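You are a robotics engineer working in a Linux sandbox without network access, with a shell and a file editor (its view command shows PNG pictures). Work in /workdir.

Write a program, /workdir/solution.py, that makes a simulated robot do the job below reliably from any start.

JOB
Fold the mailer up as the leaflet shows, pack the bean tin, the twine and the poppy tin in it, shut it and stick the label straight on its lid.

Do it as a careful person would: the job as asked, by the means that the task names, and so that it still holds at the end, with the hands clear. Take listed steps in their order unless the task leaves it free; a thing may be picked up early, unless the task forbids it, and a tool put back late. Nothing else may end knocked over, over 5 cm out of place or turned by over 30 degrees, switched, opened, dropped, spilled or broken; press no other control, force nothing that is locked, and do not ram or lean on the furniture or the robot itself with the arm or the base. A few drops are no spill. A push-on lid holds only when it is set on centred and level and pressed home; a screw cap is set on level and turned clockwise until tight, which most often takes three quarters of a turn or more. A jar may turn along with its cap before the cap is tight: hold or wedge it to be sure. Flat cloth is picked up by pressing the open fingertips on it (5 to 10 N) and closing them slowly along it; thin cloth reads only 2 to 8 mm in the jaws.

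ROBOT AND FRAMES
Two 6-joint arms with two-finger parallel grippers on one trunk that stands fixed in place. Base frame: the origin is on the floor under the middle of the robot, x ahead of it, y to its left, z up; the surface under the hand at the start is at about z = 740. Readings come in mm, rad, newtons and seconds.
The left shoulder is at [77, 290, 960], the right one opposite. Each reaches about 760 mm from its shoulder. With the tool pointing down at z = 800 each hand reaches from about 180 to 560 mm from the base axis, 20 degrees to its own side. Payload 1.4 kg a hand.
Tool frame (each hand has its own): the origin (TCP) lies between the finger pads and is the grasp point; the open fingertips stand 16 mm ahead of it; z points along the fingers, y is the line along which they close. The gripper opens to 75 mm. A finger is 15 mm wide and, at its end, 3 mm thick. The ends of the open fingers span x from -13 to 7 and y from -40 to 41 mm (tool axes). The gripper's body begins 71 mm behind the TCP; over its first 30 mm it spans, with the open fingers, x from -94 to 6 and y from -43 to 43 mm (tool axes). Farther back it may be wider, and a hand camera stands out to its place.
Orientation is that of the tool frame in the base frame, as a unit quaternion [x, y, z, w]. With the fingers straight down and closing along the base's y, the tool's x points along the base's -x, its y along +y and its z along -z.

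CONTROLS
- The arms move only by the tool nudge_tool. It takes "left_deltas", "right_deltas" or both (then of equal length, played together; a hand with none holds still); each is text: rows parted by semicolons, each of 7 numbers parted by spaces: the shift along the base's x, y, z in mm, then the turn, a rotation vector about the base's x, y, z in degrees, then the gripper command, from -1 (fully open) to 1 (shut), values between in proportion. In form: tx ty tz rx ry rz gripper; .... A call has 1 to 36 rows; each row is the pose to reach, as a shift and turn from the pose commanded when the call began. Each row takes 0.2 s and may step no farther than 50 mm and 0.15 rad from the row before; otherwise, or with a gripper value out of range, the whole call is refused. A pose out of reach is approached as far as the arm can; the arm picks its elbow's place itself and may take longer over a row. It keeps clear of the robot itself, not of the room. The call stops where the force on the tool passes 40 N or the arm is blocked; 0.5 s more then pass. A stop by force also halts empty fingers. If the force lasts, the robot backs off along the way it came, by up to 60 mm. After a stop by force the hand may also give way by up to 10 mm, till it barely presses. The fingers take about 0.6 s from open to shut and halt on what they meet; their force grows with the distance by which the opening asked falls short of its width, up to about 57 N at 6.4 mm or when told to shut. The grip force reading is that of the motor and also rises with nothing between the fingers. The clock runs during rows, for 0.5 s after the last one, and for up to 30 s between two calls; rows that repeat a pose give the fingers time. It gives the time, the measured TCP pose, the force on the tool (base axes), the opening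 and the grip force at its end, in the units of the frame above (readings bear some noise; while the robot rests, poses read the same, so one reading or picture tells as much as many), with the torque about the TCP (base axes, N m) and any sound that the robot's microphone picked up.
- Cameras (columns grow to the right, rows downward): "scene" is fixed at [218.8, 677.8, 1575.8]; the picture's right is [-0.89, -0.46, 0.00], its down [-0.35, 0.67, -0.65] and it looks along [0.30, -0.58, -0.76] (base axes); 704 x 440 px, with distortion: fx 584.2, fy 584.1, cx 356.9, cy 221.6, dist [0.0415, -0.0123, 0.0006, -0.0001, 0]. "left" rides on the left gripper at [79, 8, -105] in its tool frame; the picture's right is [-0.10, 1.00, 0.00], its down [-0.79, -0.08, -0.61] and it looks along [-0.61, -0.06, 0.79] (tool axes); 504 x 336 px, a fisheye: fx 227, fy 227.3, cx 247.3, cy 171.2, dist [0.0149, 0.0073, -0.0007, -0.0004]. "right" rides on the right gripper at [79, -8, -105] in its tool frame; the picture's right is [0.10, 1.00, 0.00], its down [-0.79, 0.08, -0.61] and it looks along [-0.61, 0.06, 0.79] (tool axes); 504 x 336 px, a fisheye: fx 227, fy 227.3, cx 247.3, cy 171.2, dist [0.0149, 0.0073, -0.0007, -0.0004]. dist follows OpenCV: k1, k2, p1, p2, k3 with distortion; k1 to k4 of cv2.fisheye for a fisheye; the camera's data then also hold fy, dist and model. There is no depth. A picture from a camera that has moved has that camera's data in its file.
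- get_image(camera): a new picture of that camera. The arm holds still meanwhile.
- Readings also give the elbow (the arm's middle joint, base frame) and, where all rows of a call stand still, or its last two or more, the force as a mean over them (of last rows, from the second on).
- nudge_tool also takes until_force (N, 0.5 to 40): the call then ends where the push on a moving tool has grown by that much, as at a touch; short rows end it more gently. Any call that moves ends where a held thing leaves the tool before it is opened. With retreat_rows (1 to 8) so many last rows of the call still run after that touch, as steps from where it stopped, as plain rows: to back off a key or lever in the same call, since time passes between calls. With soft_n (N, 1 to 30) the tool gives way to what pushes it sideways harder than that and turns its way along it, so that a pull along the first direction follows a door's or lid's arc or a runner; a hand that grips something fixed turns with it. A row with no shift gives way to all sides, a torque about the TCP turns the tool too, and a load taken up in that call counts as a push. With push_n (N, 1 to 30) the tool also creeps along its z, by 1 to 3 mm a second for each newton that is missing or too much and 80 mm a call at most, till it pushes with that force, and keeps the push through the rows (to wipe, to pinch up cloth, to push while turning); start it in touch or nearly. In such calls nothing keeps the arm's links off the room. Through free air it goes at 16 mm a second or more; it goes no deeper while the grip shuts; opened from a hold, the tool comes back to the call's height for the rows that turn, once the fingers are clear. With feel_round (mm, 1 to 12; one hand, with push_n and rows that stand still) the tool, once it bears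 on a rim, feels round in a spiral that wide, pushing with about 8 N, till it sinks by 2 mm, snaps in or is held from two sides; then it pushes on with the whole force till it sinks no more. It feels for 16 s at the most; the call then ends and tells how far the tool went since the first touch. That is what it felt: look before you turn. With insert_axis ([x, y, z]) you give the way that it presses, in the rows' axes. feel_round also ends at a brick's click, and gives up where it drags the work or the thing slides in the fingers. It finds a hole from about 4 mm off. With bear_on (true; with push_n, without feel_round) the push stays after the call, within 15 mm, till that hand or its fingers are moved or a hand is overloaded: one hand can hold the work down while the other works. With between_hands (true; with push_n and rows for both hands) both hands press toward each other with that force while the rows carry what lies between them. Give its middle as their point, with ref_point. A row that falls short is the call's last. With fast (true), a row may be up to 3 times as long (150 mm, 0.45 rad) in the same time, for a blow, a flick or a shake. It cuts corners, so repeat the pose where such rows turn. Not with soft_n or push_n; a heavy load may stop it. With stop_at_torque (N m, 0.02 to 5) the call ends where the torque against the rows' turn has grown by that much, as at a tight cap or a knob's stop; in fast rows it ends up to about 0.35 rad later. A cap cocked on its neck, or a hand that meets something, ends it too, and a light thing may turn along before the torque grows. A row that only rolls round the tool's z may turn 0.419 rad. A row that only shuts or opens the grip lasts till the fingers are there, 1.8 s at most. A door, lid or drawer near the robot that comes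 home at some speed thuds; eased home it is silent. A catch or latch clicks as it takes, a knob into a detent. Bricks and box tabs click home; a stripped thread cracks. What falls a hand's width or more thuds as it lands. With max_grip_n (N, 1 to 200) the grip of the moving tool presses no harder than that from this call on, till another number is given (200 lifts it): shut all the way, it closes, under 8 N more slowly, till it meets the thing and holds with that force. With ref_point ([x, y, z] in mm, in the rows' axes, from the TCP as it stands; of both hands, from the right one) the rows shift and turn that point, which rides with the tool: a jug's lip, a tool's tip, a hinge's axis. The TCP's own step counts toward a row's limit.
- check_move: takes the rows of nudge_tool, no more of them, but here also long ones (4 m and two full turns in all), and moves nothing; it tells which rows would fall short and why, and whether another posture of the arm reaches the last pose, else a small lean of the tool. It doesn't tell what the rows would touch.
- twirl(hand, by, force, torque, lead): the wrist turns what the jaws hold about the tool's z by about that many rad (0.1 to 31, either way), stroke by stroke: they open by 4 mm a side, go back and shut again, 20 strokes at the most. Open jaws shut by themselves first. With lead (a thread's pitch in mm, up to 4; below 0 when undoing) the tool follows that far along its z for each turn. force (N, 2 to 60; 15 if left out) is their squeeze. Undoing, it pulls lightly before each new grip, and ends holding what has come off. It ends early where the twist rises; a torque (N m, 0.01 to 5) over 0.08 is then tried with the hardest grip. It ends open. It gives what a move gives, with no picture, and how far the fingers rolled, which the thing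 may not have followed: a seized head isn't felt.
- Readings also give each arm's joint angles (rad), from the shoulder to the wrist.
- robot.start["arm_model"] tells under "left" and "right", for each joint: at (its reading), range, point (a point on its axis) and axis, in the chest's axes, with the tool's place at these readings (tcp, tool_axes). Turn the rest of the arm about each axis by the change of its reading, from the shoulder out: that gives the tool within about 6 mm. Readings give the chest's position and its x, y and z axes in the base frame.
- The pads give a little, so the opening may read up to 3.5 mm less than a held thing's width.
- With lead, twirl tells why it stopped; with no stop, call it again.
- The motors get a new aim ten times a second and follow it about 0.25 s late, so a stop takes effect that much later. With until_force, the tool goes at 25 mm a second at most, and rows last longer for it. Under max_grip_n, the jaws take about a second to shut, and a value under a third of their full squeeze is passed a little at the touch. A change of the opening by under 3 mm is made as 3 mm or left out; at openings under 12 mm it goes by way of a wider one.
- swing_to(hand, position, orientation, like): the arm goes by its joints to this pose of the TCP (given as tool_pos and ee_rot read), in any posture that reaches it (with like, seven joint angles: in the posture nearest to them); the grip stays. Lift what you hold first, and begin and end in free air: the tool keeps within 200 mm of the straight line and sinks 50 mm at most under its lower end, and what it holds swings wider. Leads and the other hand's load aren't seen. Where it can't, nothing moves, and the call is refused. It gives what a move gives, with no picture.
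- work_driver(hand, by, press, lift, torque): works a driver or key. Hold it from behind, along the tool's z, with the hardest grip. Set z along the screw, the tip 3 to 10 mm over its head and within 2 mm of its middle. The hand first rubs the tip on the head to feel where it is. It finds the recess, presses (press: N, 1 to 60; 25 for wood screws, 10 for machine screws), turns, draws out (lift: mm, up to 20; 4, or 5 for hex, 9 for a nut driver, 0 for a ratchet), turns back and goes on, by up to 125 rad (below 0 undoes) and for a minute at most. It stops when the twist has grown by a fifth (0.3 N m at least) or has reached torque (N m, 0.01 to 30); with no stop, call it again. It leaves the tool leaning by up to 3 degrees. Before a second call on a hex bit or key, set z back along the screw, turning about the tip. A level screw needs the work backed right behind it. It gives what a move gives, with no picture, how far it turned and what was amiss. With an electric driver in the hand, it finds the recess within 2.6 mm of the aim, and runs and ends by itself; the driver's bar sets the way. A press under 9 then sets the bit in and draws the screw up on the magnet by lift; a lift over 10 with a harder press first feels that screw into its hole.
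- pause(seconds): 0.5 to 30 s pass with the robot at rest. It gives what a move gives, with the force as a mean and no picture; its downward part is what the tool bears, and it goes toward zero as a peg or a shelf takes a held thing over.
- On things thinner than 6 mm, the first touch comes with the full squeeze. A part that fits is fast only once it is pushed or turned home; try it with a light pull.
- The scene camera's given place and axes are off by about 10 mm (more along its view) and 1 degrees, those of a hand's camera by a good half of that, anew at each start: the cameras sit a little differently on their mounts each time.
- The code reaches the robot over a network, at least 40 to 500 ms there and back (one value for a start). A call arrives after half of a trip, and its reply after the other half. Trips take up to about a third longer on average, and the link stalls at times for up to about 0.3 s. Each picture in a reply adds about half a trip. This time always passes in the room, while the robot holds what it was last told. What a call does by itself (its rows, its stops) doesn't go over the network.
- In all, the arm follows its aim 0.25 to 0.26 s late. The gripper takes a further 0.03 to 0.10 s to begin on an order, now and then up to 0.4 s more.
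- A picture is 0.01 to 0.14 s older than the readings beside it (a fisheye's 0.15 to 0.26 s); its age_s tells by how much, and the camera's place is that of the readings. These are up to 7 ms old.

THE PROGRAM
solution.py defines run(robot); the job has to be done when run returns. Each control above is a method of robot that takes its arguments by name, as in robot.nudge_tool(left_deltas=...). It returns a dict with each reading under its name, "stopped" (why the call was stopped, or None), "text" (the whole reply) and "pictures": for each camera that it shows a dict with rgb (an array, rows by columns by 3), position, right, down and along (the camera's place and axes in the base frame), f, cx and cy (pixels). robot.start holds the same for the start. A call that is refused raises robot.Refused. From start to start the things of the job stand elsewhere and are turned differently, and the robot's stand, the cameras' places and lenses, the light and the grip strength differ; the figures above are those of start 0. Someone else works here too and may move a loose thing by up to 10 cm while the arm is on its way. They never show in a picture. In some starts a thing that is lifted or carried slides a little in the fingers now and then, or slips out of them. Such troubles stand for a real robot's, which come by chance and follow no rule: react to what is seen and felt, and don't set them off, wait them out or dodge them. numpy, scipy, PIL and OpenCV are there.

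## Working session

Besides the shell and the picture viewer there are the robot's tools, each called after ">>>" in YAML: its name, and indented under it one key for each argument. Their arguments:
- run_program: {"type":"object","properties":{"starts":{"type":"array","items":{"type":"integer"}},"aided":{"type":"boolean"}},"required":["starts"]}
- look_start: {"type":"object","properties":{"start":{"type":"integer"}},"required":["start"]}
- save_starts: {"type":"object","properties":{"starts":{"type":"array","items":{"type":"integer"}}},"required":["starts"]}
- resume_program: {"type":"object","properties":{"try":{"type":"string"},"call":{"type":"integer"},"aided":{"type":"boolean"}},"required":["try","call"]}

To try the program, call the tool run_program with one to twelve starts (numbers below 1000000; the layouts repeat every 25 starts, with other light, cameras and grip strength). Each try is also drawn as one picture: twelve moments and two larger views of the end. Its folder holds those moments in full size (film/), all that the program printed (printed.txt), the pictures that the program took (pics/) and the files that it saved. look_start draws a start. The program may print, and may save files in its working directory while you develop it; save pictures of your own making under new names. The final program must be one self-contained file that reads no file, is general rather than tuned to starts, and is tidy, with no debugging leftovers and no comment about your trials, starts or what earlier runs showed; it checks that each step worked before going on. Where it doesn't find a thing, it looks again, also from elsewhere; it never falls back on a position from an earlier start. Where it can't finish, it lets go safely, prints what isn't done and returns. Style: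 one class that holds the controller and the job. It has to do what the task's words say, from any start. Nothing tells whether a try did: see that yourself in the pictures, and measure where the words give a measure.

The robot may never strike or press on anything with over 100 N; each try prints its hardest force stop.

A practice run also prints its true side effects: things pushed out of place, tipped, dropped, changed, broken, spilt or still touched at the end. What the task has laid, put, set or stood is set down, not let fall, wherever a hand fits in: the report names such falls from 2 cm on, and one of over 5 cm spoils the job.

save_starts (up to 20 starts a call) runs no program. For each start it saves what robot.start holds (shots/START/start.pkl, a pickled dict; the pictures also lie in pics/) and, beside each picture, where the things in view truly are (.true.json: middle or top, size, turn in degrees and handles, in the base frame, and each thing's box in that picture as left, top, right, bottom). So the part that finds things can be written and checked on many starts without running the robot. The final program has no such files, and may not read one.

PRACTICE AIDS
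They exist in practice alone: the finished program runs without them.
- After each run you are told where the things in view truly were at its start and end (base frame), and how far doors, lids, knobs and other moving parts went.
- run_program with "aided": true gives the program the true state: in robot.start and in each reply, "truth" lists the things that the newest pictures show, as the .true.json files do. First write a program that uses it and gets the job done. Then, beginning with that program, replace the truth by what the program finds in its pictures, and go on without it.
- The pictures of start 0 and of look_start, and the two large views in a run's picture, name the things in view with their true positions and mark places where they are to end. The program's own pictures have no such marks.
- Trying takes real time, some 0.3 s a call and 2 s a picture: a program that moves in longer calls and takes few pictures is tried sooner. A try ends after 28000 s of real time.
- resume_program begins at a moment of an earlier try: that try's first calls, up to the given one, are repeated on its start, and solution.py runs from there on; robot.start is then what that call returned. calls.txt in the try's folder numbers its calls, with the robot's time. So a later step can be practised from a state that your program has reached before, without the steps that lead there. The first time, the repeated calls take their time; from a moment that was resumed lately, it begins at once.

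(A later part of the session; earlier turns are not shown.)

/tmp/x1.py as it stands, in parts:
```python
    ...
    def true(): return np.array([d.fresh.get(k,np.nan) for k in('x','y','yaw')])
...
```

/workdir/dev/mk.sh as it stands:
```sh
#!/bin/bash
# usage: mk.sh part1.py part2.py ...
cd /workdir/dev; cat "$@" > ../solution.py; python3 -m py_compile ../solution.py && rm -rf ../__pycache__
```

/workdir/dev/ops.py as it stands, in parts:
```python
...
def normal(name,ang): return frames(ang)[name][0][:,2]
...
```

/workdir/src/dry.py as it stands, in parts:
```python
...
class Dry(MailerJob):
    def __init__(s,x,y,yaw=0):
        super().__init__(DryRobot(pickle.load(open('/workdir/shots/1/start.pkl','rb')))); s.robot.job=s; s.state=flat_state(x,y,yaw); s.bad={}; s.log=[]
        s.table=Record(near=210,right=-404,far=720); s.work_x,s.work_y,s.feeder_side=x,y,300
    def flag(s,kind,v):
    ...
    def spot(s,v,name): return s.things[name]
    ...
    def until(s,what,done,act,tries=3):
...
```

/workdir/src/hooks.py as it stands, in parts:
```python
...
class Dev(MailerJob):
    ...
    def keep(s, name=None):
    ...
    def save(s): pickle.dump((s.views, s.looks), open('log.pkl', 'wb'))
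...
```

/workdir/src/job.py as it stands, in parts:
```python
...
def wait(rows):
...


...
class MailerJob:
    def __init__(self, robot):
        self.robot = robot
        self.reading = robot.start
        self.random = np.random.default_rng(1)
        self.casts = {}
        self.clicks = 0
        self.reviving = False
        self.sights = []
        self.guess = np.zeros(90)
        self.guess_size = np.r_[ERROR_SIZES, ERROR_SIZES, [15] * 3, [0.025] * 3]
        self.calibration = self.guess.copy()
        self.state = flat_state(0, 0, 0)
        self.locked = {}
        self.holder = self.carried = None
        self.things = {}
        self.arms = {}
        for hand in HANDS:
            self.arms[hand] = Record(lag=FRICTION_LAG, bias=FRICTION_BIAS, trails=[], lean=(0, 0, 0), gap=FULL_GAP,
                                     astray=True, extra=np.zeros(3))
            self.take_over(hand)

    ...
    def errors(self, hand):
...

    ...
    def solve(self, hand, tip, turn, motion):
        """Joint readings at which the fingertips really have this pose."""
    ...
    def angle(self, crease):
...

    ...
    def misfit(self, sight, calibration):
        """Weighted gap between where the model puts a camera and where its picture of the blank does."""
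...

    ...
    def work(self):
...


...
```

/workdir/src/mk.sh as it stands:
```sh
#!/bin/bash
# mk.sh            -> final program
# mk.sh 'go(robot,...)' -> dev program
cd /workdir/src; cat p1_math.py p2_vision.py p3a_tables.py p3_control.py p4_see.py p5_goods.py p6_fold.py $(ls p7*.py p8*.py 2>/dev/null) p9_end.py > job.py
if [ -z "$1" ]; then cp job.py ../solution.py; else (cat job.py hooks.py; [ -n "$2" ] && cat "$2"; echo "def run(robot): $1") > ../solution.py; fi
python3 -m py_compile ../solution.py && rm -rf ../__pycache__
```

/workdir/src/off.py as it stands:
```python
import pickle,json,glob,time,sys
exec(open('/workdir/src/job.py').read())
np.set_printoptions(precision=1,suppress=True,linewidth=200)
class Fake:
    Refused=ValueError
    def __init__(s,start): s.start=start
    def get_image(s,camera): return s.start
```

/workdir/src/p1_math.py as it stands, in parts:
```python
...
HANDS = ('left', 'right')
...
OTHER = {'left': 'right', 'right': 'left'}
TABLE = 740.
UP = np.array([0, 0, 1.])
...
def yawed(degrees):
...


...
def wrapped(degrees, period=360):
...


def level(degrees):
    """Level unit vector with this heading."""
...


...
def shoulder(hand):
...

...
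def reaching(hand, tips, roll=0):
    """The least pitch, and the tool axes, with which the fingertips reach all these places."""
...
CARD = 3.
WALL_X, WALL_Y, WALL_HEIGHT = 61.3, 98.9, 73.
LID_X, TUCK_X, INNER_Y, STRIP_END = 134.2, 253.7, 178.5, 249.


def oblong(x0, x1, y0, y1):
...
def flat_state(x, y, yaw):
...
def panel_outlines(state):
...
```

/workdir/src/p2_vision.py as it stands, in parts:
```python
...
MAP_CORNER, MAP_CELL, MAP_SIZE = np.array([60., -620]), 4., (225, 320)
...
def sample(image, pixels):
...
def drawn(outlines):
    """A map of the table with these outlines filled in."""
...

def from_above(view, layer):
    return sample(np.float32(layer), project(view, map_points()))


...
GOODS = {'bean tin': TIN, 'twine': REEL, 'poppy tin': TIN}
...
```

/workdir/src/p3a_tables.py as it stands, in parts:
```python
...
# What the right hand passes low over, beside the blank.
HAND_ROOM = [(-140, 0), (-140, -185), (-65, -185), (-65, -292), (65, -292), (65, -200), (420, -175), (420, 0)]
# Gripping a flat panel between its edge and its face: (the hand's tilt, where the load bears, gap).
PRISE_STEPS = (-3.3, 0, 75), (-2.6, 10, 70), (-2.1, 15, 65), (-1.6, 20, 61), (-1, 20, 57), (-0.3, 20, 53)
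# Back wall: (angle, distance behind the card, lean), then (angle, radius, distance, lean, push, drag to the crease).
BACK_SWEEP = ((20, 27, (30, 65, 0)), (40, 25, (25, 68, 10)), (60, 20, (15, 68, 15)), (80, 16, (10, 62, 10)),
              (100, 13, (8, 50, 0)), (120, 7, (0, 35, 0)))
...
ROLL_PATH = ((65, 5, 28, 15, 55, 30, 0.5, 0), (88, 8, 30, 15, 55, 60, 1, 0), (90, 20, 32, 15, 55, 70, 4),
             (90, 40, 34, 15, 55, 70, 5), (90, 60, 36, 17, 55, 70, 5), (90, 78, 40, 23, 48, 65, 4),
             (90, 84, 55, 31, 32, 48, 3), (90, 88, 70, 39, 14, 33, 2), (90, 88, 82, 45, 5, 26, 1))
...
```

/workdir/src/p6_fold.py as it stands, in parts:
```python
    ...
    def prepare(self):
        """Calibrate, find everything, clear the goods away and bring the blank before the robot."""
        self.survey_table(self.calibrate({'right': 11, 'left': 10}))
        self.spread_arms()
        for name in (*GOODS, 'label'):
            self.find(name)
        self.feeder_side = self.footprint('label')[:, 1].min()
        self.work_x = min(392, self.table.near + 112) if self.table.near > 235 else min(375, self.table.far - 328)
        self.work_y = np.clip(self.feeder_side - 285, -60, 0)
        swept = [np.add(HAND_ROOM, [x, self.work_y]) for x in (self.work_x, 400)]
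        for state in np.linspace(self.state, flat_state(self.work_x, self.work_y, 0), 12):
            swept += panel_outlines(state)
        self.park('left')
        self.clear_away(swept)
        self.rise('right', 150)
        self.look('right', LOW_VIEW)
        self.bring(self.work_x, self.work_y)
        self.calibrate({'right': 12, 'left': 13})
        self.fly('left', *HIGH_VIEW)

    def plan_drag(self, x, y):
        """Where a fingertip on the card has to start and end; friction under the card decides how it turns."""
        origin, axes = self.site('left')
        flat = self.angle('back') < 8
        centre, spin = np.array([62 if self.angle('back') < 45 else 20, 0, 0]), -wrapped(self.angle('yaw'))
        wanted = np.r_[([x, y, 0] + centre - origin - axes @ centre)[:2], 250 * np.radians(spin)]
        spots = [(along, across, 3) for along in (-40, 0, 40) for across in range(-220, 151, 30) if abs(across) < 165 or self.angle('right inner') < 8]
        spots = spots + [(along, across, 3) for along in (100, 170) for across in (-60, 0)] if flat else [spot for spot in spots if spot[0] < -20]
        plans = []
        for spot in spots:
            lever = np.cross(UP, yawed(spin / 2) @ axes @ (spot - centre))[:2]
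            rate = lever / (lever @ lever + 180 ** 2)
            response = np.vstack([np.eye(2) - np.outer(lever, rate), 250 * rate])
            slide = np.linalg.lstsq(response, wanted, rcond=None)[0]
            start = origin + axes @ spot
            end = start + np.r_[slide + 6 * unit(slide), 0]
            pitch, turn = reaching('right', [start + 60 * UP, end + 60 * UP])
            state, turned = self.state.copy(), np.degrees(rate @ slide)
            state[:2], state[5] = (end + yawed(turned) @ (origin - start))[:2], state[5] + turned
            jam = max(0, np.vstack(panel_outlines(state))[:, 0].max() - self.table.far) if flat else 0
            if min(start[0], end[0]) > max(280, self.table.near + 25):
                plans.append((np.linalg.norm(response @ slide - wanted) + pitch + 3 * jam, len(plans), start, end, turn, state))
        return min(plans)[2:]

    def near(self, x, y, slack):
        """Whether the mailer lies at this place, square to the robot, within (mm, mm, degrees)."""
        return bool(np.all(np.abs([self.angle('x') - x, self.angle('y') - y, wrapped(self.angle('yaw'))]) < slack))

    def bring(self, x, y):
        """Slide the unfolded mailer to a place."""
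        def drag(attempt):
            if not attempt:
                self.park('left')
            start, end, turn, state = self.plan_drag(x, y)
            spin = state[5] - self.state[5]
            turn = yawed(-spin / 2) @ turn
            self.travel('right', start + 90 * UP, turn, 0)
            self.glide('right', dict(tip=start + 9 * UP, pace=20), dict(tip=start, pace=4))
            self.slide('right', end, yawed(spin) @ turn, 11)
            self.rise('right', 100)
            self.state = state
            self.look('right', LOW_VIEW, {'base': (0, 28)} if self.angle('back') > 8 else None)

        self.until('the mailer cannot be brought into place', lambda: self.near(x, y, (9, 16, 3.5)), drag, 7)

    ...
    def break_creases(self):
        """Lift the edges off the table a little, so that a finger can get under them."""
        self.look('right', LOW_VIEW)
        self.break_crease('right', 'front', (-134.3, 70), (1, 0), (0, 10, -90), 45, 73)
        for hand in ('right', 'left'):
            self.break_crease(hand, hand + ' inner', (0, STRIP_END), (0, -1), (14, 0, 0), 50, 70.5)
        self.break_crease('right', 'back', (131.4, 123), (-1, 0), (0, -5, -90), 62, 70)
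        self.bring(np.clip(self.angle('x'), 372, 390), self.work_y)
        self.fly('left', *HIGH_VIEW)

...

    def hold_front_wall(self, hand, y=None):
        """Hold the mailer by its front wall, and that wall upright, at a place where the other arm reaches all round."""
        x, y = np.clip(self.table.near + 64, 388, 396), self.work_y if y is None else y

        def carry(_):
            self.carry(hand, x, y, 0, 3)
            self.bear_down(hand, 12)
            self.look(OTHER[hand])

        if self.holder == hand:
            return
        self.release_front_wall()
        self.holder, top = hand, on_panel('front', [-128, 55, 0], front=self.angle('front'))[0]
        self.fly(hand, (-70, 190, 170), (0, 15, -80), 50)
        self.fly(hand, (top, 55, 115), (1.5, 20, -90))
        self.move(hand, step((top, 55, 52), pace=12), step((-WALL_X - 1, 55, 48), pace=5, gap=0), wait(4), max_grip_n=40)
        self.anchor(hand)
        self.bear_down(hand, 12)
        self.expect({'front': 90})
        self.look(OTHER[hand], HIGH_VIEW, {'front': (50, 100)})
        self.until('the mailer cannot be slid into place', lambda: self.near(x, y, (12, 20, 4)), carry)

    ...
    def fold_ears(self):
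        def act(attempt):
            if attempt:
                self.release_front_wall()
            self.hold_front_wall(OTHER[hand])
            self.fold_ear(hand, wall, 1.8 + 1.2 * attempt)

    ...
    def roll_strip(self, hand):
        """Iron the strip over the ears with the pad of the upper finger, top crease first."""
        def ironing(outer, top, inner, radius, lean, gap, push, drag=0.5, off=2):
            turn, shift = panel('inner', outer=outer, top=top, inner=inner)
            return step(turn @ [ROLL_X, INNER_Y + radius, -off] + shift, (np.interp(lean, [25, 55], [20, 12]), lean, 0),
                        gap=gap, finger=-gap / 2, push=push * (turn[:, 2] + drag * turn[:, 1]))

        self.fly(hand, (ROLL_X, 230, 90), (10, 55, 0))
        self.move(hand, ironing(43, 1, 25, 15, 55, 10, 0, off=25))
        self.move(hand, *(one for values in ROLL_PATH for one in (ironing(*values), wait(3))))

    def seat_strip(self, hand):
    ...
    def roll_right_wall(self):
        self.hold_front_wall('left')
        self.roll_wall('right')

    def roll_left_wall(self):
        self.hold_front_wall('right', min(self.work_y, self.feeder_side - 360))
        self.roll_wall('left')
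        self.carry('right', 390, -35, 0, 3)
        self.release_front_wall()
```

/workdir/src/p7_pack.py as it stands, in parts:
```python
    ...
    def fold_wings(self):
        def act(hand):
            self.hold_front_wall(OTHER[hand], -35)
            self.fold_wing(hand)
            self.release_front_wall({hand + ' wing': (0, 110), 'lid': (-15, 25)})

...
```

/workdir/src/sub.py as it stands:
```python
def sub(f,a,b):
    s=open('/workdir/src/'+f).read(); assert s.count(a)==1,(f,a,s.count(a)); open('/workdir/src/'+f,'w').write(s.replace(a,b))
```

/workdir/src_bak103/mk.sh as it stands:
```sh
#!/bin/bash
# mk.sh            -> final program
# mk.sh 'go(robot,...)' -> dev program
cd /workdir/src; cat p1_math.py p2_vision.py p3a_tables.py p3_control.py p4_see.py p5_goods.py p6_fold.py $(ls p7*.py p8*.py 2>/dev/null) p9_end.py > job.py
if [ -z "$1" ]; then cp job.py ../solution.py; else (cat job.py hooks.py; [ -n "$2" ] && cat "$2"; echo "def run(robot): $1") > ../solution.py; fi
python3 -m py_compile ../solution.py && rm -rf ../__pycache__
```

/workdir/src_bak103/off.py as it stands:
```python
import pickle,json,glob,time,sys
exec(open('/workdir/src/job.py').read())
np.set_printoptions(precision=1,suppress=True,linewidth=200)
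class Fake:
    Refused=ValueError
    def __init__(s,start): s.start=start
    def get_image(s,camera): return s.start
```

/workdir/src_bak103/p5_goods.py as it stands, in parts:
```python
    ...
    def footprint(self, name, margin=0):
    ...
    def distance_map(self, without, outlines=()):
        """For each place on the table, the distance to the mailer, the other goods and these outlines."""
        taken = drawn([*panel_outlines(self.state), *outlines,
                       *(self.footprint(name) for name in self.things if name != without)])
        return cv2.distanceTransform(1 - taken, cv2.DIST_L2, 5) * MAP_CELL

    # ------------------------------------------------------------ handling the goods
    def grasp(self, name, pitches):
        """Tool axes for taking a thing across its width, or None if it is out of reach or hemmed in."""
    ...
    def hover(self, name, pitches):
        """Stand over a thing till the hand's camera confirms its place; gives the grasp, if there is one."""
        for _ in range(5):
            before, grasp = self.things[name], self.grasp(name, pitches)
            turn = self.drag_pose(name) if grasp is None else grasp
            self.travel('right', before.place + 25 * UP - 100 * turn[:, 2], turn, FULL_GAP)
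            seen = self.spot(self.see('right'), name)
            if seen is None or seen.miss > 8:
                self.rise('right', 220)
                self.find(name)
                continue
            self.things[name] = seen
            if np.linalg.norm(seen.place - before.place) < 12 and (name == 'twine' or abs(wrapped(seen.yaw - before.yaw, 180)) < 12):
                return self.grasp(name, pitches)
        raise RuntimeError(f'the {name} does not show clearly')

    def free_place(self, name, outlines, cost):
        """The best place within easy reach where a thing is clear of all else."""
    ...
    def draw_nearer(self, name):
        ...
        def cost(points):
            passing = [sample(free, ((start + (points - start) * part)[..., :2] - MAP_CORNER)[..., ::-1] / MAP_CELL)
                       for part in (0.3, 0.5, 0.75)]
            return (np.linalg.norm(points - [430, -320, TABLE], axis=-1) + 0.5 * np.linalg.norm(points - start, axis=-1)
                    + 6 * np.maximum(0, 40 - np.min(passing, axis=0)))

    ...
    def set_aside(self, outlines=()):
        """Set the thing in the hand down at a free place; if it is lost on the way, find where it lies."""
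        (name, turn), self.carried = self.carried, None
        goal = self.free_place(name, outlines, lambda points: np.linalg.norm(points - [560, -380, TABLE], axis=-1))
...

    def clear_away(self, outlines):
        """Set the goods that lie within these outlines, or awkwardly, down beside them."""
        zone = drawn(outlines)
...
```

```bash
cd /workdir/src; cat > /tmp/e1.py <<'E'
exec(open('/workdir/src/sub.py').read())
s=open('/workdir/src/p1_math.py').read().rstrip('\n')
s+='''


def dragged(middle, yaw, spots, slides):
    """Stages (middle, yaw in rad) of the flat mailer while a fingertip on it moves; places are complex numbers.

    Friction under the card decides how it turns, and the finger slips a little.
    """
    stages, move = [], DRAG_SHARE * slides / 4
    for _ in range(4):
        lever = (spots - DRAG_MIDDLE) * np.exp(1j * yaw)
        spin = (lever.conj() * move).imag / (np.abs(lever) ** 2 + DRAG_RADIUS ** 2)
        middle, yaw = middle + move + lever * (1 - np.exp(1j * spin)), yaw + spin
        stages.append((middle, yaw))
    return np.array([middle for middle, _ in stages]), np.array([yaw for _, yaw in stages])


'''
open('/workdir/src/p1_math.py','w').write(s)
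sub('p1_math.py',"WALL_X, WALL_Y, WALL_HEIGHT = 61.3, 98.9, 73.\n","WALL_X, WALL_Y = 61.3, 98.9\n")
sub('p1_math.py',"178.5, 249.\n","178.5, 249.\nDRAG_MIDDLE, DRAG_RADIUS, DRAG_SHARE = 50, 195, 0.82\n")
sub('p2_vision.py','''def from_above(view, layer):''','''def distances(outlines):
    """For each place on the table, the distance to these outlines; negative inside them."""
    taken = drawn(outlines)
    return (cv2.distanceTransform(1 - taken, cv2.DIST_L2, 5) - cv2.distanceTransform(taken, cv2.DIST_L2, 5)) * MAP_CELL


def on_map(image, places):
    """A map's values at places that are given as complex numbers."""
    cells = (places - complex(*MAP_CORNER)) / MAP_CELL
    return image[tuple(np.rint(part).astype(int).clip(0, size - 1) for part, size in zip((cells.real, cells.imag), MAP_SIZE))]


def blank_rim():
    """Points round the flat mailer, in its own frame, as complex numbers."""
    contour = cv2.findContours(drawn(panel_outlines(flat_state(400, 0, 0))), cv2.RETR_EXTERNAL, cv2.CHAIN_APPROX_NONE)[0][0]
    return (contour[::6, 0, ::-1] * MAP_CELL + MAP_CORNER) @ [1, 1j] - 400


def from_above(view, layer):''')
sub('p5_goods.py','''        taken = drawn([*panel_outlines(self.state), *outlines,
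                       *(self.footprint(name) for name in self.things if name != without)])
        return cv2.distanceTransform(1 - taken, cv2.DIST_L2, 5) * MAP_CELL
''','''        return distances([*panel_outlines(self.state), *outlines, *(self.footprint(name) for name in self.things if name != without)])
''')
sub('p5_goods.py','''            passing = [sample(free, ((start + (points - start) * part)[..., :2] - MAP_CORNER)[..., ::-1] / MAP_CELL)
                       for part in (0.3, 0.5, 0.75)]
''','''            passing = [on_map(free, (start + (points - start) * part) @ [1, 1j, 0]) for part in (0.3, 0.5, 0.75)]
''')
sub('p5_goods.py','''    def clear_away(self, outlines):
        """Set the goods that lie within these outlines, or awkwardly, down beside them."""''','''    def clear_away(self, outlines):
        """Set the goods that lie within these outlines, or awkwardly, down beside them."""''')
sub('p3a_tables.py','''(420, -175), (420, 0)]
''','''(420, -175), (420, 0)]
# What the left hand sweeps below the top of the label feeder, in each part of the work.
FLAT_ROOM = [(-140, 0), (-140, 285), (70, 285), (70, 220), (330, 220), (330, 0)]
EAR_ROOM, ROLL_ROOM, WING_ROOM = oblong(-130, 200, 0, 315), oblong(-130, 90, 0, 360), oblong(-10, 90, 0, 260)
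''')
s=open('/workdir/src/p6_fold.py').read()
a=s.index("        self.feeder_side = "); b=s.index("        self.park('left')\n        self.clear_away")
s=s[:a]+'''        self.work_x = min(392, self.table.near + 112) if self.table.near > 235 else min(375, self.table.far - 328)
        self.hold_x = np.clip(self.table.near + 64, 388, 396)
        self.work_y = self.lane(FLAT_ROOM, self.work_x, 0)
        swept = [np.add(HAND_ROOM, [x, self.work_y]) for x in (self.work_x, 400)]
        swept.append(np.add(oblong(-70, 70, -STRIP_END - 15, 0), [self.hold_x, self.lane(EAR_ROOM, self.hold_x, self.work_y)]))
        yaw = wrapped(self.angle('yaw'))
        for x, y, turn in np.linspace([*self.state[:2], yaw], [self.work_x, self.work_y, 0], 16):
            swept += [(outline[:, :2] - [x, y]) * (1 + abs(yaw) / 1000) + [x, y] for outline in panel_outlines(flat_state(x, y, turn))]
'''+s[b:]
a=s.index("    def plan_drag"); b=s.index("    def near(")
s=s[:a]+'''    def lane(self, room, x, y):
        """How far to the right of this place the mailer has to be for the left hand to clear the label feeder."""
        feeder = drawn([self.footprint('label')])
        return next((lane for lane in np.arange(y, -220, -4) if not (drawn([np.add(room, [x, lane])]) & feeder).any()), -220)

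    def plan_drag(self, x, y):
        """Where a fingertip has to start and end to draw the mailer toward a place, clear of all else; and the state after it."""
        flat, table = self.angle('back') < 8, self.table
        spots = [complex(along, across) for along in (-40, 0, 40) for across in range(-220, 221, 22)
                 if abs(across) < 165 or self.angle('right inner') < 8]
        spots += [complex(along, across) for along in (100, 170, 230) for across in (-60, 0, 60)]
        slides = np.outer(np.geomspace(10, 200, 10), np.exp(1j * np.radians(range(0, 360, 15))))
        spots, slides = (part.ravel() for part in np.meshgrid([spot for spot in spots if flat or spot.real < -20], slides))
        origin, yaw = complex(*self.state[:2]), np.radians(wrapped(self.angle('yaw')))
        middles, yaws = dragged(origin + DRAG_MIDDLE * np.exp(1j * yaw), yaw, spots, slides)
        tips = origin + spots * np.exp(1j * yaw) + [0 * slides, slides * (1 + 5 / np.abs(slides))]

        room = distances([self.footprint(name) for name in self.things] + [oblong(table.far + 12, 999, -620, 660)] * int(flat))
        rims = middles[..., None] + (blank_rim() - DRAG_MIDDLE) * np.exp(1j * yaws[..., None])
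        crowding = np.maximum(0, 12 - on_map(room, rims).min(-1)).max(0)
        overhang = np.maximum(0, np.maximum(table.near + 95 - middles.real, table.right + 140 - middles.imag)).max(0)
        stretch = np.maximum(0, np.abs(tips - complex(*shoulder('right')[:2])) - 500).max(0)
        barred = ((tips.real < max(280, table.near + 25)) | (tips.imag < table.right + 25)
                  | (on_map(distances([self.footprint('label')]), tips) < 90)).any(0) | (stretch > 140)
        miss = np.hypot(np.abs(middles[-1] - complex(x + DRAG_MIDDLE, y)), (250 + 150 * abs(yaw)) * yaws[-1])
        best = np.argmin(miss + 2 * crowding + 3 * overhang + 0.2 * stretch + 1e4 * barred)

        state, place = self.state.copy(), middles[-1, best] - DRAG_MIDDLE * np.exp(1j * yaws[-1, best])
        state[[0, 1, 5]] = place.real, place.imag, self.angle('yaw') + np.degrees(yaws[-1, best] - yaw)
        return *(np.array([tip.real, tip.imag, TABLE + CARD / 2 + 3]) for tip in tips[:, best]), state

'''+s[b:]
open('/workdir/src/p6_fold.py','w').write(s)
sub('p6_fold.py','''            start, end, turn, state = self.plan_drag(x, y)
            spin = state[5] - self.state[5]
            turn = yawed(-spin / 2) @ turn
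''','''            start, end, state = self.plan_drag(x, y)
            spin = state[5] - self.state[5]
            turn = yawed(-spin / 2) @ reaching('right', [start + 60 * UP, end + 60 * UP])[1]
''')
sub('p6_fold.py',"(9, 16, 3.5)), drag, 7)","(9, 16, 3.5)), drag, 20)")
sub('p6_fold.py','''    def hold_front_wall(self, hand, y=None):''','''    def hold_front_wall(self, hand, y, room):''')
sub('p6_fold.py','''        x, y = np.clip(self.table.near + 64, 388, 396), self.work_y if y is None else y
''','''        x, y = self.hold_x, self.lane(room, self.hold_x, y) if hand == 'right' else y
''')
sub('p6_fold.py',"lambda: self.near(x, y, (12, 20, 4)), carry)","lambda: self.near(x, y - 6, (12, 17, 4)), carry)")
sub('p6_fold.py',"            self.hold_front_wall(OTHER[hand])\n","            self.hold_front_wall(OTHER[hand], self.work_y, EAR_ROOM)\n")
sub('p6_fold.py',"        self.hold_front_wall('left')\n","        self.hold_front_wall('left', self.work_y, ROLL_ROOM)\n")
sub('p6_fold.py',"self.hold_front_wall('right', min(self.work_y, self.feeder_side - 360))","self.hold_front_wall('right', self.work_y, ROLL_ROOM)")
sub('p7_pack.py',"self.hold_front_wall(OTHER[hand], -35)","self.hold_front_wall(OTHER[hand], -35, WING_ROOM)")
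sub('p7_pack.py',"        for hand in ('right', 'left'):\n            self.until(f'the {hand} wing","        for hand in HANDS:\n            self.until(f'the {hand} wing")
sub('p6_fold.py','''        self.move(hand, *(one for values in ROLL_PATH for one in (ironing(*values), wait(3))))
''','''        for values in ROLL_PATH:
            self.move(hand, ironing(*values), wait(2))
''')
E
python3 /tmp/e1.py; sed -i 's/s.work_x,s.work_y,s.feeder_side=x,y,300/s.work_x,s.work_y,s.hold_x=x,y,390/' dry.py; ./mk.sh
cat > x15.py <<'E'
exec(open('/workdir/src/off.py').read())
import sys
rng=np.random.default_rng(0)
TB={0:(260,-392,774),1:(252,-490,770),2:(172,-392,686),3:(204,-384,678),4:(252,-400,766),5:(204,-400,714),6:(268,-400,778),7:(316,-448,826),8:(220,-396,738),9:(200,-488,718),10:(328,-392,838),11:(208,-364,722),12:(212,-500,718),13:(252,-500,758),14:(212,-452,722),15:(312,-484,794),16:(208,-452,718),17:(212,-348,722)}
class J(MailerJob):
    def calibrate(s,*a): pass
    def survey_table(s,*a): pass
    def spread_arms(s): pass
    def find(s,n): pass
    def park(s,h): pass
    def rise(s,*a): pass
    def look(s,*a): pass
    def fly(s,*a): pass
    def pick(s,name,p): s.cur=name
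    def set_aside(s,outlines):
        goal=s.free_place(s.cur,outlines,lambda points: np.linalg.norm(points-[560,-380,TABLE],axis=-1)); s.things[s.cur]=Record(place=goal,yaw=0); s.moved+=1
    def bring(s,x,y):
        room=distances([s.footprint(n) for n in s.things]); s.worst=99; s.n=0; s.minx=999; s.path=[s.state.copy()]
        while not s.near(x,y,(9,16,3.5)) and s.n<20:
            a,b,st=s.plan_drag(x,y); s.n+=1; yaw=np.radians(s.state[5]); o=complex(*s.state[:2]); sp=(complex(*a[:2])-o)*np.exp(-1j*yaw); sl=complex(*(b-a)[:2]); sl*=(1-5/abs(sl))*rng.uniform(.85,1.15)*np.exp(1j*rng.normal(0,.08))
            M,Y=dragged(o+50*np.exp(1j*yaw),yaw,np.array([sp]),np.array([sl])); Y=yaw+(Y-yaw)*rng.uniform(.75,1.25)
            s.worst=min(s.worst,on_map(room,M+(blank_rim()-50)*np.exp(1j*Y)).min()); s.minx=min(s.minx,M.real.min()-s.table.near)
            p=M[-1,0]-50*np.exp(1j*Y[-1,0]); s.state=flat_state(p.real,p.imag,np.degrees(Y[-1,0])); s.path.append(s.state.copy())
def load(k,yaw=None):
    T={}
    for f in glob.glob(f'/workdir/shots/{k}/pics/*.true.json'):
        j=json.load(open(f)); T.update({t['name']:t for t in (j if isinstance(j,list) else j.get('things',j.get('truth')))})
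    j=J(Fake(pickle.load(open(f'/workdir/shots/{k}/start.pkl','rb')))); j.table=Record(**dict(zip(('near','right','far'),TB[k]))); j.moved=0
    j.state=flat_state(*T['mailer']['centre'][:2],wrapped(T['mailer']['yaw']+90))
    if yaw is not None:
        c=j.state[:3]+90*level(j.state[5]); j.state=flat_state(*(c-90*level(yaw))[:2],yaw)
    j.things={n:Record(place=np.r_[T[n]['centre'][:2],740.],yaw=T[n]['yaw']+(90 if n=='label' else 0)) for n in (*GOODS,'label')}
    return j
def case(k,yaw=None):
    j=load(k,yaw); s0=j.state[[0,1,5]].round(); t=time.time()
    try: j.prepare()
    except RuntimeError as e: print(k,s0,e,[j.things[n].place[:2] for n in GOODS]); return
    print(k,s0,'work',j.work_x,j.work_y,'lanes',[int(j.lane(r,j.hold_x,j.work_y)) for r in(EAR_ROOM,ROLL_ROOM)],j.lane(WING_ROOM,j.hold_x,-35),'moved',j.moved,'drags',j.n,'room %.0f edge %.0f'%(j.worst,j.minx),'goods',*[j.things[n].place[:2].round() for n in GOODS],'%.0fs'%(time.time()-t))
    return j
if __name__=='__main__':
    for k in range(18): case(k)
E
python3 x15.py
```

```text
0 [453.  92.  28.] work 372 0 lanes [0, 0] -35 moved 3 drags 3 room 34 edge 147 goods [ 560. -276.] [ 476. -348.] [ 560. -348.] 1s
1 [372. -52.   0.] work 364 -36 lanes [-84, -128] -35 moved 1 drags 1 room 39 edge 162 goods [ 578. -306.] [ 576. -396.] [ 491. -406.] 0s
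2 [334. -46.  19.] work 358 0 lanes [-16, -60] -35 moved 2 drags 2 room 46 edge 218 goods [ 584. -264.] [ 440. -348.] [ 524. -330.] 0s
3 [322.  20. -37.] the goods cannot be cleared away [array([ 504., -276.]), array([ 456., -355.]), array([ 564., -319.])]
4 [422.  27.  25.] work 364 0 lanes [-4, -48] -35 moved 2 drags 3 room 58 edge 154 goods [ 358. -352.] [ 476. -356.] [ 560. -356.] 1s
5 [338.  90.  18.] work 375 0 lanes [-48, 0] -35 moved 2 drags 2 room 41 edge 195 goods [ 580. -284.] [ 505. -284.] [ 560. -356.] 0s
6 [394. -23.  18.] work 380 0 lanes [-88, 0] -35 moved 2 drags 2 room 35 edge 139 goods [ 572. -356.] [ 496. -333.] [ 564. -284.] 0s
7 [421. -37.   1.] work 392 0 lanes [-16, -60] -35 moved 1 drags 1 room 53 edge 135 goods [ 421. -383.] [ 560. -380.] [ 572. -266.] 0s
8 [355.  63.   4.] work 375 0 lanes [-20, -64] -35 moved 3 drags 2 room 11 edge 193 goods [ 560. -352.] [ 476. -352.] [ 560. -280.] 0s
9 [331. -93.  14.] work 375 -56 lanes [-88, -132] -35 moved 1 drags 1 room 38 edge 189 goods [ 367. -428.] [ 591. -384.] [ 516. -380.] 0s
10 [423.  41.  -1.] work 392 0 lanes [0, 0] -35 moved 3 drags 2 room 70 edge 115 goods [ 560. -348.] [ 476. -348.] [ 560. -276.] 0s
11 [330. 120.  -1.] work 375 0 lanes [0, 0] -35 moved 3 drags 2 room 67 edge 177 goods [ 560. -320.] [ 488. -320.] [ 560. -248.] 0s
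12 [ 410. -110.    2.] work 375 -56 lanes [-88, -132] -35 moved 0 drags 1 room 37 edge 213 goods [ 542. -328.] [ 484. -429.] [ 294. -391.] 0s
13 [403. -38.  18.] work 364 -4 lanes [-76, -4] -35 moved 3 drags 2 room 58 edge 155 goods [ 584. -316.] [ 544. -380.] [ 560. -456.] 0s
14 [374. -34.   4.] work 375 -64 lanes [-160, -204] -103 moved 2 drags 1 room 40 edge 210 goods [ 539. -339.] [ 508. -408.] [ 576. -408.] 0s
15 [ 479.   32. -123.] work 392 -28 lanes [-120, -28] -35 moved 2 drags 7 room 8 edge 74 goods [ 560. -392.] [ 388. -432.] [ 473. -449.] 1s
16 [352.  28. -11.] work 375 -12 lanes [-56, -92] -35 moved 1 drags 1 room 14 edge 200 goods [ 580. -380.] [ 270. -282.] [ 504. -345.] 0s
17 [326.  69.  -8.] work 375 0 lanes [0, 0] -35 moved 3 drags 1 room 48 edge 175 goods [ 560. -304.] [ 500. -252.] [ 576. -236.] 0s
```

```bash
cd /workdir/src; cat > /tmp/e2.py <<'E'
exec(open('/workdir/src/sub.py').read())
s=open('/workdir/src/p5_goods.py').read()
a=s.index("    def clear_away")
s=s[:a]+'''    def clear_away(self, outlines):
        """Set the goods that lie within these outlines, or awkwardly, down beside them."""
        zone, settled = drawn(outlines), []
        for _ in range(8):
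            in_the_way = [name for name in GOODS if name not in settled
                          and ((drawn([self.footprint(name, 4)]) & zone).any() or self.grasp(name, [12]) is None)]
            if not in_the_way:
                return
            name = min(in_the_way, key=lambda name: np.linalg.norm(self.things[name].place - shoulder('right')))
            self.pick(name, (16, 23, 30))
            settled += [name] * self.set_aside(outlines)
        raise RuntimeError('the goods cannot be cleared away')

'''
open('/workdir/src/p5_goods.py','w').write(s)
sub('p5_goods.py','''if it is lost on the way, find where it lies."""
        (name, turn)''','''False if it is lost on the way and had to be found again."""
        (name, turn)''')
sub('p5_goods.py','''            self.rise('right', 220)
            self.find(name)

    def clear''','''            self.rise('right', 220)
            self.find(name)
        return not lost

    def clear''')
sub('p6_fold.py','''        self.work_y = self.lane(FLAT_ROOM, self.work_x, 0)
''','''        ear_y = self.lane(EAR_ROOM, self.hold_x, 0)
        self.work_y = self.lane(FLAT_ROOM, self.work_x, max(-56, ear_y))
''')
sub('p6_fold.py',"[self.hold_x, self.lane(EAR_ROOM, self.hold_x, self.work_y)]))","[self.hold_x, ear_y]))")
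sub('x15.py',"s.moved+=1","s.moved+=1; return True")
E
python3 /tmp/e2.py; ./mk.sh; python3 x15.py; python3 - <<'E'
__name__='x'
exec(open('/workdir/src/x15.py').read())
for k in (15,7,10,4):
    for yaw in (-170,-123,-80,60,100,150): case(k,yaw)
E
```

```text
0 [453.  92.  28.] work 372 0 lanes [0, 0] -35 moved 3 drags 3 room 34 edge 147 goods [ 560. -276.] [ 476. -348.] [ 560. -348.] 1s
1 [372. -52.   0.] work 364 -56 lanes [-84, -128] -35 moved 1 drags 0 room 99 edge 999 goods [ 578. -306.] [ 576. -396.] [ 491. -406.] 0s
2 [334. -46.  19.] work 358 -16 lanes [-16, -60] -35 moved 2 drags 3 room 53 edge 219 goods [ 584. -264.] [ 448. -348.] [ 524. -330.] 1s
3 [322.  20. -37.] work 350 -40 lanes [-40, -56] -35 moved 2 drags 3 room 28 edge 165 goods [ 504. -276.] [ 500. -340.] [ 564. -319.] 1s
4 [422.  27.  25.] work 364 -4 lanes [-4, -48] -35 moved 2 drags 2 room 60 edge 136 goods [ 358. -352.] [ 476. -356.] [ 560. -356.] 0s
5 [338.  90.  18.] work 375 -48 lanes [-48, -48] -35 moved 2 drags 2 room 46 edge 185 goods [ 576. -288.] [ 505. -284.] [ 560. -356.] 0s
6 [394. -23.  18.] work 380 -56 lanes [-88, -56] -35 moved 3 drags 2 room 25 edge 131 goods [ 588. -292.] [ 560. -356.] [ 504. -316.] 0s
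7 [421. -37.   1.] work 392 -16 lanes [-16, -60] -35 moved 1 drags 1 room 52 edge 124 goods [ 421. -383.] [ 560. -380.] [ 572. -266.] 0s
8 [355.  63.   4.] work 375 -20 lanes [-20, -64] -35 moved 3 drags 2 room 9 edge 192 goods [ 560. -352.] [ 560. -280.] [ 480. -352.] 0s
9 [331. -93.  14.] work 375 -56 lanes [-88, -132] -35 moved 1 drags 1 room 41 edge 191 goods [ 367. -428.] [ 591. -384.] [ 516. -380.] 0s
10 [423.  41.  -1.] work 392 0 lanes [0, 0] -35 moved 3 drags 1 room 72 edge 117 goods [ 560. -348.] [ 476. -348.] [ 560. -276.] 0s
11 [330. 120.  -1.] work 375 0 lanes [0, 0] -35 moved 3 drags 2 room 66 edge 177 goods [ 560. -320.] [ 488. -320.] [ 560. -248.] 0s
12 [ 410. -110.    2.] work 375 -56 lanes [-88, -132] -35 moved 0 drags 1 room 37 edge 214 goods [ 542. -328.] [ 484. -429.] [ 294. -391.] 0s
13 [403. -38.  18.] work 364 -56 lanes [-76, -56] -35 moved 3 drags 1 room 56 edge 155 goods [ 584. -316.] [ 544. -380.] [ 560. -456.] 0s
14 [374. -34.   4.] work 375 -64 lanes [-160, -204] -103 moved 2 drags 1 room 40 edge 210 goods [ 539. -339.] [ 508. -408.] [ 576. -408.] 0s
15 [ 479.   32. -123.] work 392 -56 lanes [-120, -56] -35 moved 2 drags 6 room 4 edge 98 goods [ 560. -408.] [ 388. -432.] [ 473. -449.] 1s
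16 [352.  28. -11.] work 375 -56 lanes [-56, -92] -35 moved 2 drags 1 room 30 edge 198 goods [ 572. -304.] [ 580. -380.] [ 504. -345.] 0s
17 [326.  69.  -8.] work 375 0 lanes [0, 0] -35 moved 3 drags 1 room 48 edge 175 goods [ 560. -304.] [ 500. -252.] [ 576. -236.] 0s
15 [ 519.  -28. -170.] work 392 -56 lanes [-120, -56] -35 moved 3 drags 8 room 9 edge 94 goods [ 360. -440.] [ 488. -440.] [ 568. -440.] 1s
15 [ 479.   32. -123.] work 392 -56 lanes [-120, -56] -35 moved 2 drags 7 room -8 edge 93 goods [ 560. -408.] [ 388. -432.] [ 473. -449.] 1s
15 [414.  45. -80.] work 392 -56 lanes [-120, -56] -35 moved 2 drags 5 room -4 edge 131 goods [ 560. -380.] [ 388. -432.] [ 473. -449.] 1s
15 [ 385. -121.   60.] work 392 -56 lanes [-120, -56] -35 moved 2 drags 4 room 24 edge 96 goods [ 560. -380.] [ 388. -432.] [ 473. -449.] 1s
15 [ 446. -132.  100.] work 392 -56 lanes [-120, -56] -35 moved 2 drags 5 room 8 edge 95 goods [ 560. -384.] [ 388. -432.] [ 473. -449.] 1s
15 [508. -88. 150.] work 392 -56 lanes [-120, -56] -35 moved 2 drags 8 room -8 edge 120 goods [ 560. -380.] [ 388. -432.] [ 473. -449.] 1s
7 [ 600.  -20. -170.] work 392 -16 lanes [-16, -60] -35 moved 3 drags 9 room 20 edge 109 goods [ 364. -404.] [ 456. -404.] [ 560. -404.] 1s
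7 [ 560.   40. -123.] work 392 -16 lanes [-16, -60] -35 moved 3 drags 7 room -4 edge 105 goods [ 412. -380.] [ 484. -404.] [ 560. -392.] 1s
7 [495.  53. -80.] work 392 -16 lanes [-16, -60] -35 moved 3 drags 5 room 16 edge 117 goods [ 424. -356.] [ 484. -404.] [ 560. -380.] 1s
7 [ 466. -113.   60.] work 392 -16 lanes [-16, -60] -35 moved 3 drags 3 room 50 edge 94 goods [ 420. -360.] [ 484. -404.] [ 560. -380.] 1s
7 [ 527. -124.  100.] work 392 -16 lanes [-16, -60] -35 moved 3 drags 6 room 13 edge 104 goods [ 420. -360.] [ 484. -404.] [ 560. -380.] 1s
7 [589. -80. 150.] work 392 -16 lanes [-16, -60] -35 moved 3 drags 9 room -4 edge 90 goods [ 412. -376.] [ 484. -404.] [ 560. -380.] 1s
10 [ 602.   55. -170.] work 392 0 lanes [0, 0] -35 moved 3 drags 8 room -28 edge 100 goods [ 380. -348.] [ 572. -348.] [ 460. -348.] 1s
10 [ 562.  115. -123.] work 392 0 lanes [0, 0] -35 moved 3 drags 6 room 32 edge 98 goods [ 560. -348.] [ 476. -348.] [ 400. -348.] 1s
10 [497. 128. -80.] work 392 0 lanes [0, 0] -35 moved 3 drags 5 room 8 edge 83 goods [ 560. -348.] [ 476. -348.] [ 512. -280.] 1s
10 [468. -39.  60.] work 392 0 lanes [0, 0] -35 moved 3 drags 4 room 26 edge 91 goods [ 560. -348.] [ 476. -348.] [ 400. -348.] 1s
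10 [529. -49. 100.] work 392 0 lanes [0, 0] -35 moved 3 drags 5 room -4 edge 100 goods [ 560. -348.] [ 476. -348.] [ 400. -348.] 1s
10 [591.  -6. 150.] work 392 0 lanes [0, 0] -35 moved 3 drags 8 room 20 edge 95 goods [ 560. -348.] [ 476. -348.] [ 400. -348.] 1s
4 [ 592.   81. -170.] work 364 -4 lanes [-4, -48] -35 moved 2 drags 9 room 4 edge 119 goods [ 358. -352.] [ 424. -356.] [ 584. -356.] 2s
4 [ 553.  141. -123.] work 364 -4 lanes [-4, -48] -35 moved 2 drags 7 room 20 edge 154 goods [ 358. -352.] [ 476. -356.] [ 560. -356.] 1s
4 [488. 154. -80.] work 364 -4 lanes [-4, -48] -35 moved 2 drags 4 room 4 edge 167 goods [ 358. -352.] [ 476. -356.] [ 560. -356.] 1s
4 [459. -13.  60.] work 364 -4 lanes [-4, -48] -35 moved 2 drags 3 room 22 edge 138 goods [ 358. -352.] [ 476. -356.] [ 560. -356.] 1s
4 [519. -24. 100.] work 364 -4 lanes [-4, -48] -35 moved 2 drags 5 room 38 edge 138 goods [ 358. -352.] [ 476. -356.] [ 560. -356.] 1s
4 [582.  20. 150.] work 364 -4 lanes [-4, -48] -35 moved 2 drags 8 room 8 edge 125 goods [ 358. -352.] [ 476. -356.] [ 560. -356.] 1s
```

```bash
cd /workdir/src; python3 - <<'E'
exec(open('/workdir/src/off.py').read())
for c in (74,224):
    d=pickle.load(open(f'/workdir/runs/103_start15/st/{c}.pkl','rb')); j=MailerJob.__new__(MailerJob); j.__dict__.update(d)
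    print([ (k.camera[0],int(np.sum(j.misfit(k,j.calibration)**2)/6)) for k in j.sights if k.camera!='right'])
    print(j.errors('left')[:12]*np.r_[[1e3]*6,1,1,1,[1e3]*3])
V,L=pickle.load(open('/workdir/runs/103_start15/log.pkl','rb'))
print([(v['call'],v['index'],v['camera']) for v in V if 30<v['call']<76])
f=sorted(glob.glob('/workdir/runs/103_start15/pics/*.png'))[3:]
from PIL import Image
ix=[v['index'] for v in V if v['call'] in(70,72,74)]
W=Image.new('RGB',(1512,336))
for k,i in enumerate(ix): W.paste(Image.open(f[i]),(504*k,0))
W.save('/tmp/m.png')
E
sed -n '/^def colour_of/,$p' p2_vision.py
```

```text
[('s', 0), ('l', 6), ('l', 207), ('l', 15), ('l', 2), ('l', 18), ('l', 10), ('l', 25), ('l', 108), ('l', 3), ('l', 62)]
[-50.3  13.4 -14.8 113.7   6.6 -62.9  -1.7  -5.    1.4 -28.7 -10.4   9. ]
[('s', 0), ('l', 0), ('l', 1015), ('l', 8), ('l', 3), ('l', 177), ('l', 1), ('l', 8), ('l', 7), ('l', 2), ('l', 2), ('s', 0), ('l', 1), ('l', 2), ('l', 2), ('l', 1), ('l', 1), ('l', 0), ('l', 2), ('l', 1), ('l', 3), ('l', 1), ('l', 1), ('l', 1), ('l', 4)]
[ -9.   42.8   6.8 117.5  27.2 -25.3  -3.5  -0.3   0.2  -4.   -4.7   2.4]
[(35, 12, 'left'), (37, 13, 'left'), (39, 14, 'left'), (41, 15, 'left'), (43, 16, 'left'), (45, 17, 'left'), (47, 18, 'left'), (49, 19, 'left'), (51, 20, 'left'), (53, 21, 'left'), (55, 22, 'left'), (60, 23, 'scene'), (62, 24, 'right'), (65, 25, 'scene'), (66, 26, 'scene'), (67, 27, 'scene'), (68, 28, 'scene'), (70, 29, 'left'), (72, 30, 'left'), (74, 31, 'left')]
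def colour_of(view, name):
    """The pixels that may have the colour of a thing, and those that surely have."""
    red, blue = view.over_red, view.over_blue
    if name == 'bean tin':
        by_poppy_tin = cv2.dilate(np.uint8(colour_of(view, 'poppy tin')[1]), np.ones((15, 15), np.uint8))
        strength = -(red + 0.6 * blue) / 0.13 * (blue > -0.12) * (by_poppy_tin == 0)
    elif name == 'poppy tin':
        strength = -blue / 0.1 * (red < -0.02)
    elif name == 'twine':
        strength = red / 0.18 * (blue > 0.12)
    else:
        strength = 2. * ((np.abs(red) < 0.1) & (np.abs(blue) < 0.1) & (view.bright > 140) | (view.bright > 240))
    strength = strength * (view.bright > 18) * view.usable
    return strength > 1, strength > 1.9


def blobs(mask, sure):
    """The border pixels of each patch in a mask that has sure pixels; small gaps do not part a patch."""
    mask, square = np.uint8(mask), np.ones((3, 3), np.uint8)
    patches = cv2.connectedComponents(cv2.dilate(mask, square))[1]
    rows, columns = np.nonzero(mask - cv2.erode(mask, square))
    borders = [np.c_[columns, rows][patches[rows, columns] == k] for k in np.flatnonzero(np.bincount(patches[sure]) > 15)]
    return [border.astype(float) for border in borders if len(border) > 35]


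def fit_shape(view, contour, shape):
    """Place and yaw of a convex shape on the table that fills a contour, and by how much it may miss."""
    height = TABLE + shape[:, 2].max()
    outline = onto_level(view, sight_lines(view, contour), height)
    extents = (outline @ COMPASS.T).max(0)
    place, yaw = np.r_[(outline.min(0) + outline.max(0)) / 2, TABLE], 0
    for span in (90, 8, 1.5):
        trials = []
        for angle in yaw + np.linspace(-span, span, 19):
            corners = onto_level(view, place + shape @ yawed(angle).T - view.eye, height)
            gaps = extents - (corners @ COMPASS.T).max(0)
            shift = 2 * gaps @ COMPASS / len(COMPASS)
            trials.append((np.std(gaps - COMPASS @ shift), angle, gaps.mean(), shift))
        miss, yaw, excess, shift = min(trials, key=lambda trial: trial[0])
        place[:2] += shift
    pixel = np.sum((place - view.eye) ** 2) / (view.eye[2] - height) / view.lens['f']
    return Record(place=place, yaw=wrapped(yaw, 180), miss=np.linalg.norm([miss, excess / 2, 0.6 * pixel]))
```

View /tmp/m.png

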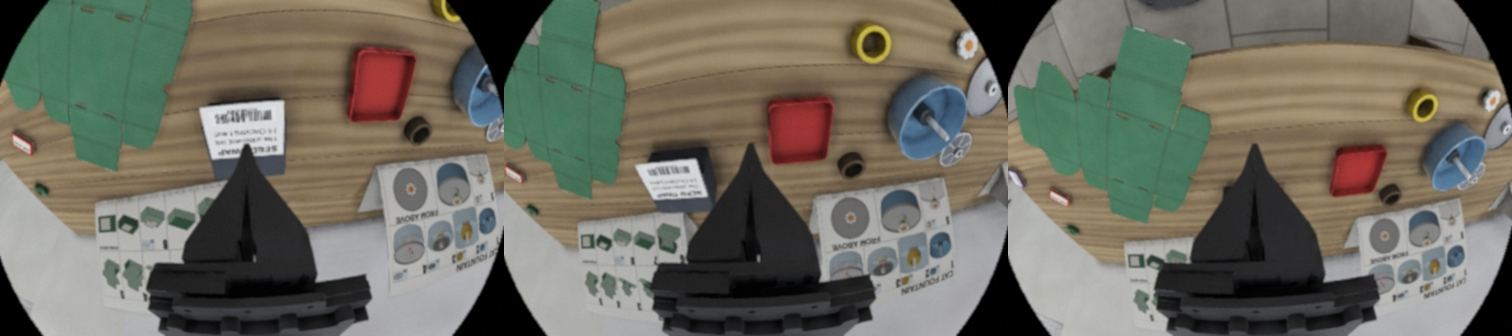

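```bash
cd /workdir/src; cat > x16.py <<'E'
exec(open('/workdir/src/off.py').read())
import os
def loo(j):
    n=len(j.guess); S=[]; 
    for k in j.sights:
        A=np.zeros((6,n)); A[:,k.columns]=k.slopes; S.append(A)
    S=np.array(S); R=np.array([j.misfit(k,j.calibration) for k in j.sights]); keep=np.ones(len(S),bool); out=[]
    for it in range(3):
        cover=np.linalg.inv(np.eye(n)+np.einsum('kij,kil->jl',S[keep],S[keep]))
        dx=cover@((j.guess-j.calibration)/j.guess_size-np.einsum('kij,ki->j',S[keep],R[keep])); r=R+S@dx
        t=np.array([ri@np.linalg.solve(np.eye(6)-A@cover@A.T,ri) if kp else 0 for A,ri,kp in zip(S,r,keep)])
        out.append('%s%d:%.0f'%(j.sights[t.argmax()].camera[0],t.argmax(),t.max())); keep[t.argmax()]=False
    return out,round(np.median(t))
if __name__=='__main__':
  for run in sorted(glob.glob('/workdir/runs/09[69]*')+glob.glob('/workdir/runs/103*')):
    if not os.path.exists(run+'/st/prepare.pkl'): continue
    d=pickle.load(open(run+'/st/prepare.pkl','rb')); j=MailerJob.__new__(MailerJob); j.__dict__.update(d); a=loo(j)
    j.sights=[k for k in j.sights if k.blank[0]==j.sights[0].blank[0]]
    print(run[14:],a,loo(j))
E
python3 x16.py; python3 - <<'E'
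exec(open('/workdir/src/off.py').read())
f=sorted(glob.glob('/workdir/runs/103_start15/pics/*.png'))[3:]
from PIL import Image
W=Image.new('RGB',(1512,336))
for k,i in enumerate((13,16,18)): W.paste(Image.open(f[i]),(504*k,0))
W.save('/tmp/m.png')
E
```

```text
096_start27 (['r29:18', 'l41:16', 'r26:13'], 5) (['r6:11', 'r4:9', 'r8:8'], 3)
096_start28 (['l35:97', 'l21:87', 'l15:28'], 9) (['l21:52', 'l15:30', 'l16:13'], 5)
096_start30 (['l21:61', 'r23:52', 'l18:32'], 10) (['l21:56', 'l18:26', 'r3:20'], 8)
096_start32 (['l15:36', 'l41:22', 'l45:22'], 7) (['l15:17', 'l18:11', 'r9:8'], 4)
096_start33 (['r11:75', 'l13:67', 'l38:57'], 13) (['r11:52', 'r2:35', 'l14:31'], 8)
096_start35 (['r25:31', 'r33:25', 'r2:19'], 7) (['r2:15', 'r4:9', 'l14:8'], 4)
096_start36 (['r24:21', 'l35:17', 'r32:15'], 5) (['l21:16', 'l16:11', 'r2:8'], 3)
099_start1001 (['l35:514', 'l14:48', 'l17:15'], 4) (['l14:24', 'l20:16', 'l17:10'], 4)
099_start1008 (['r27:14', 'l43:13', 'l13:10'], 4) (['l13:12', 'l16:16', 'l15:10'], 3)
099_start29 (['l42:36', 'l41:27', 'l14:24'], 6) (['r5:20', 'l16:15', 'r7:12'], 4)
099_start35 (['r8:31', 'r2:33', 'r30:21'], 4) (['r10:28', 'r1:19', 'r4:11'], 5)
099_start57 (['r33:14', 'r24:12', 'r29:11'], 5) (['r6:7', 'r3:8', 'r1:6'], 3)
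099_start59 (['r8:26', 'r9:13', 'l17:13'], 5) (['r8:15', 'l17:13', 'r3:6'], 3)
099_start60 (['r33:22', 'r34:16', 'r3:16'], 5) (['l13:12', 'r1:11', 'l21:7'], 3)
103_start12 (['r5:27', 'r10:19', 'l16:17'], 6) (['r5:21', 'r7:18', 'r10:14'], 5)
103_start13 (['r2:25', 'r32:24', 'r23:20'], 6) (['r2:21', 'l16:10', 'r6:9'], 5)
103_start14 (['l16:12', 'l41:11', 'l36:10'], 3) (['l16:9', 'r8:8', 'r6:7'], 2)
103_start15 (['l13:4136', 'l16:1050', 'l47:47'], 7) (['l13:1520', 'l16:596', 'l17:34'], 7)
103_start16 (['l39:18', 'l45:15', 'l19:13'], 5) (['l17:15', 'l19:11', 'r1:8'], 4)
103_start17 (['l16:18', 'r29:14', 'l38:11'], 4) (['l16:17', 'l14:12', 'r5:9'], 3)
103_start57 (['r32:16', 'r24:15', 'r34:13'], 4) (['r5:8', 'r6:6', 'r1:8'], 4)
103_start60 (['r34:23', 'r3:16', 'r24:13'], 5) (['r1:11', 'l13:9', 'r5:8'], 3)
```

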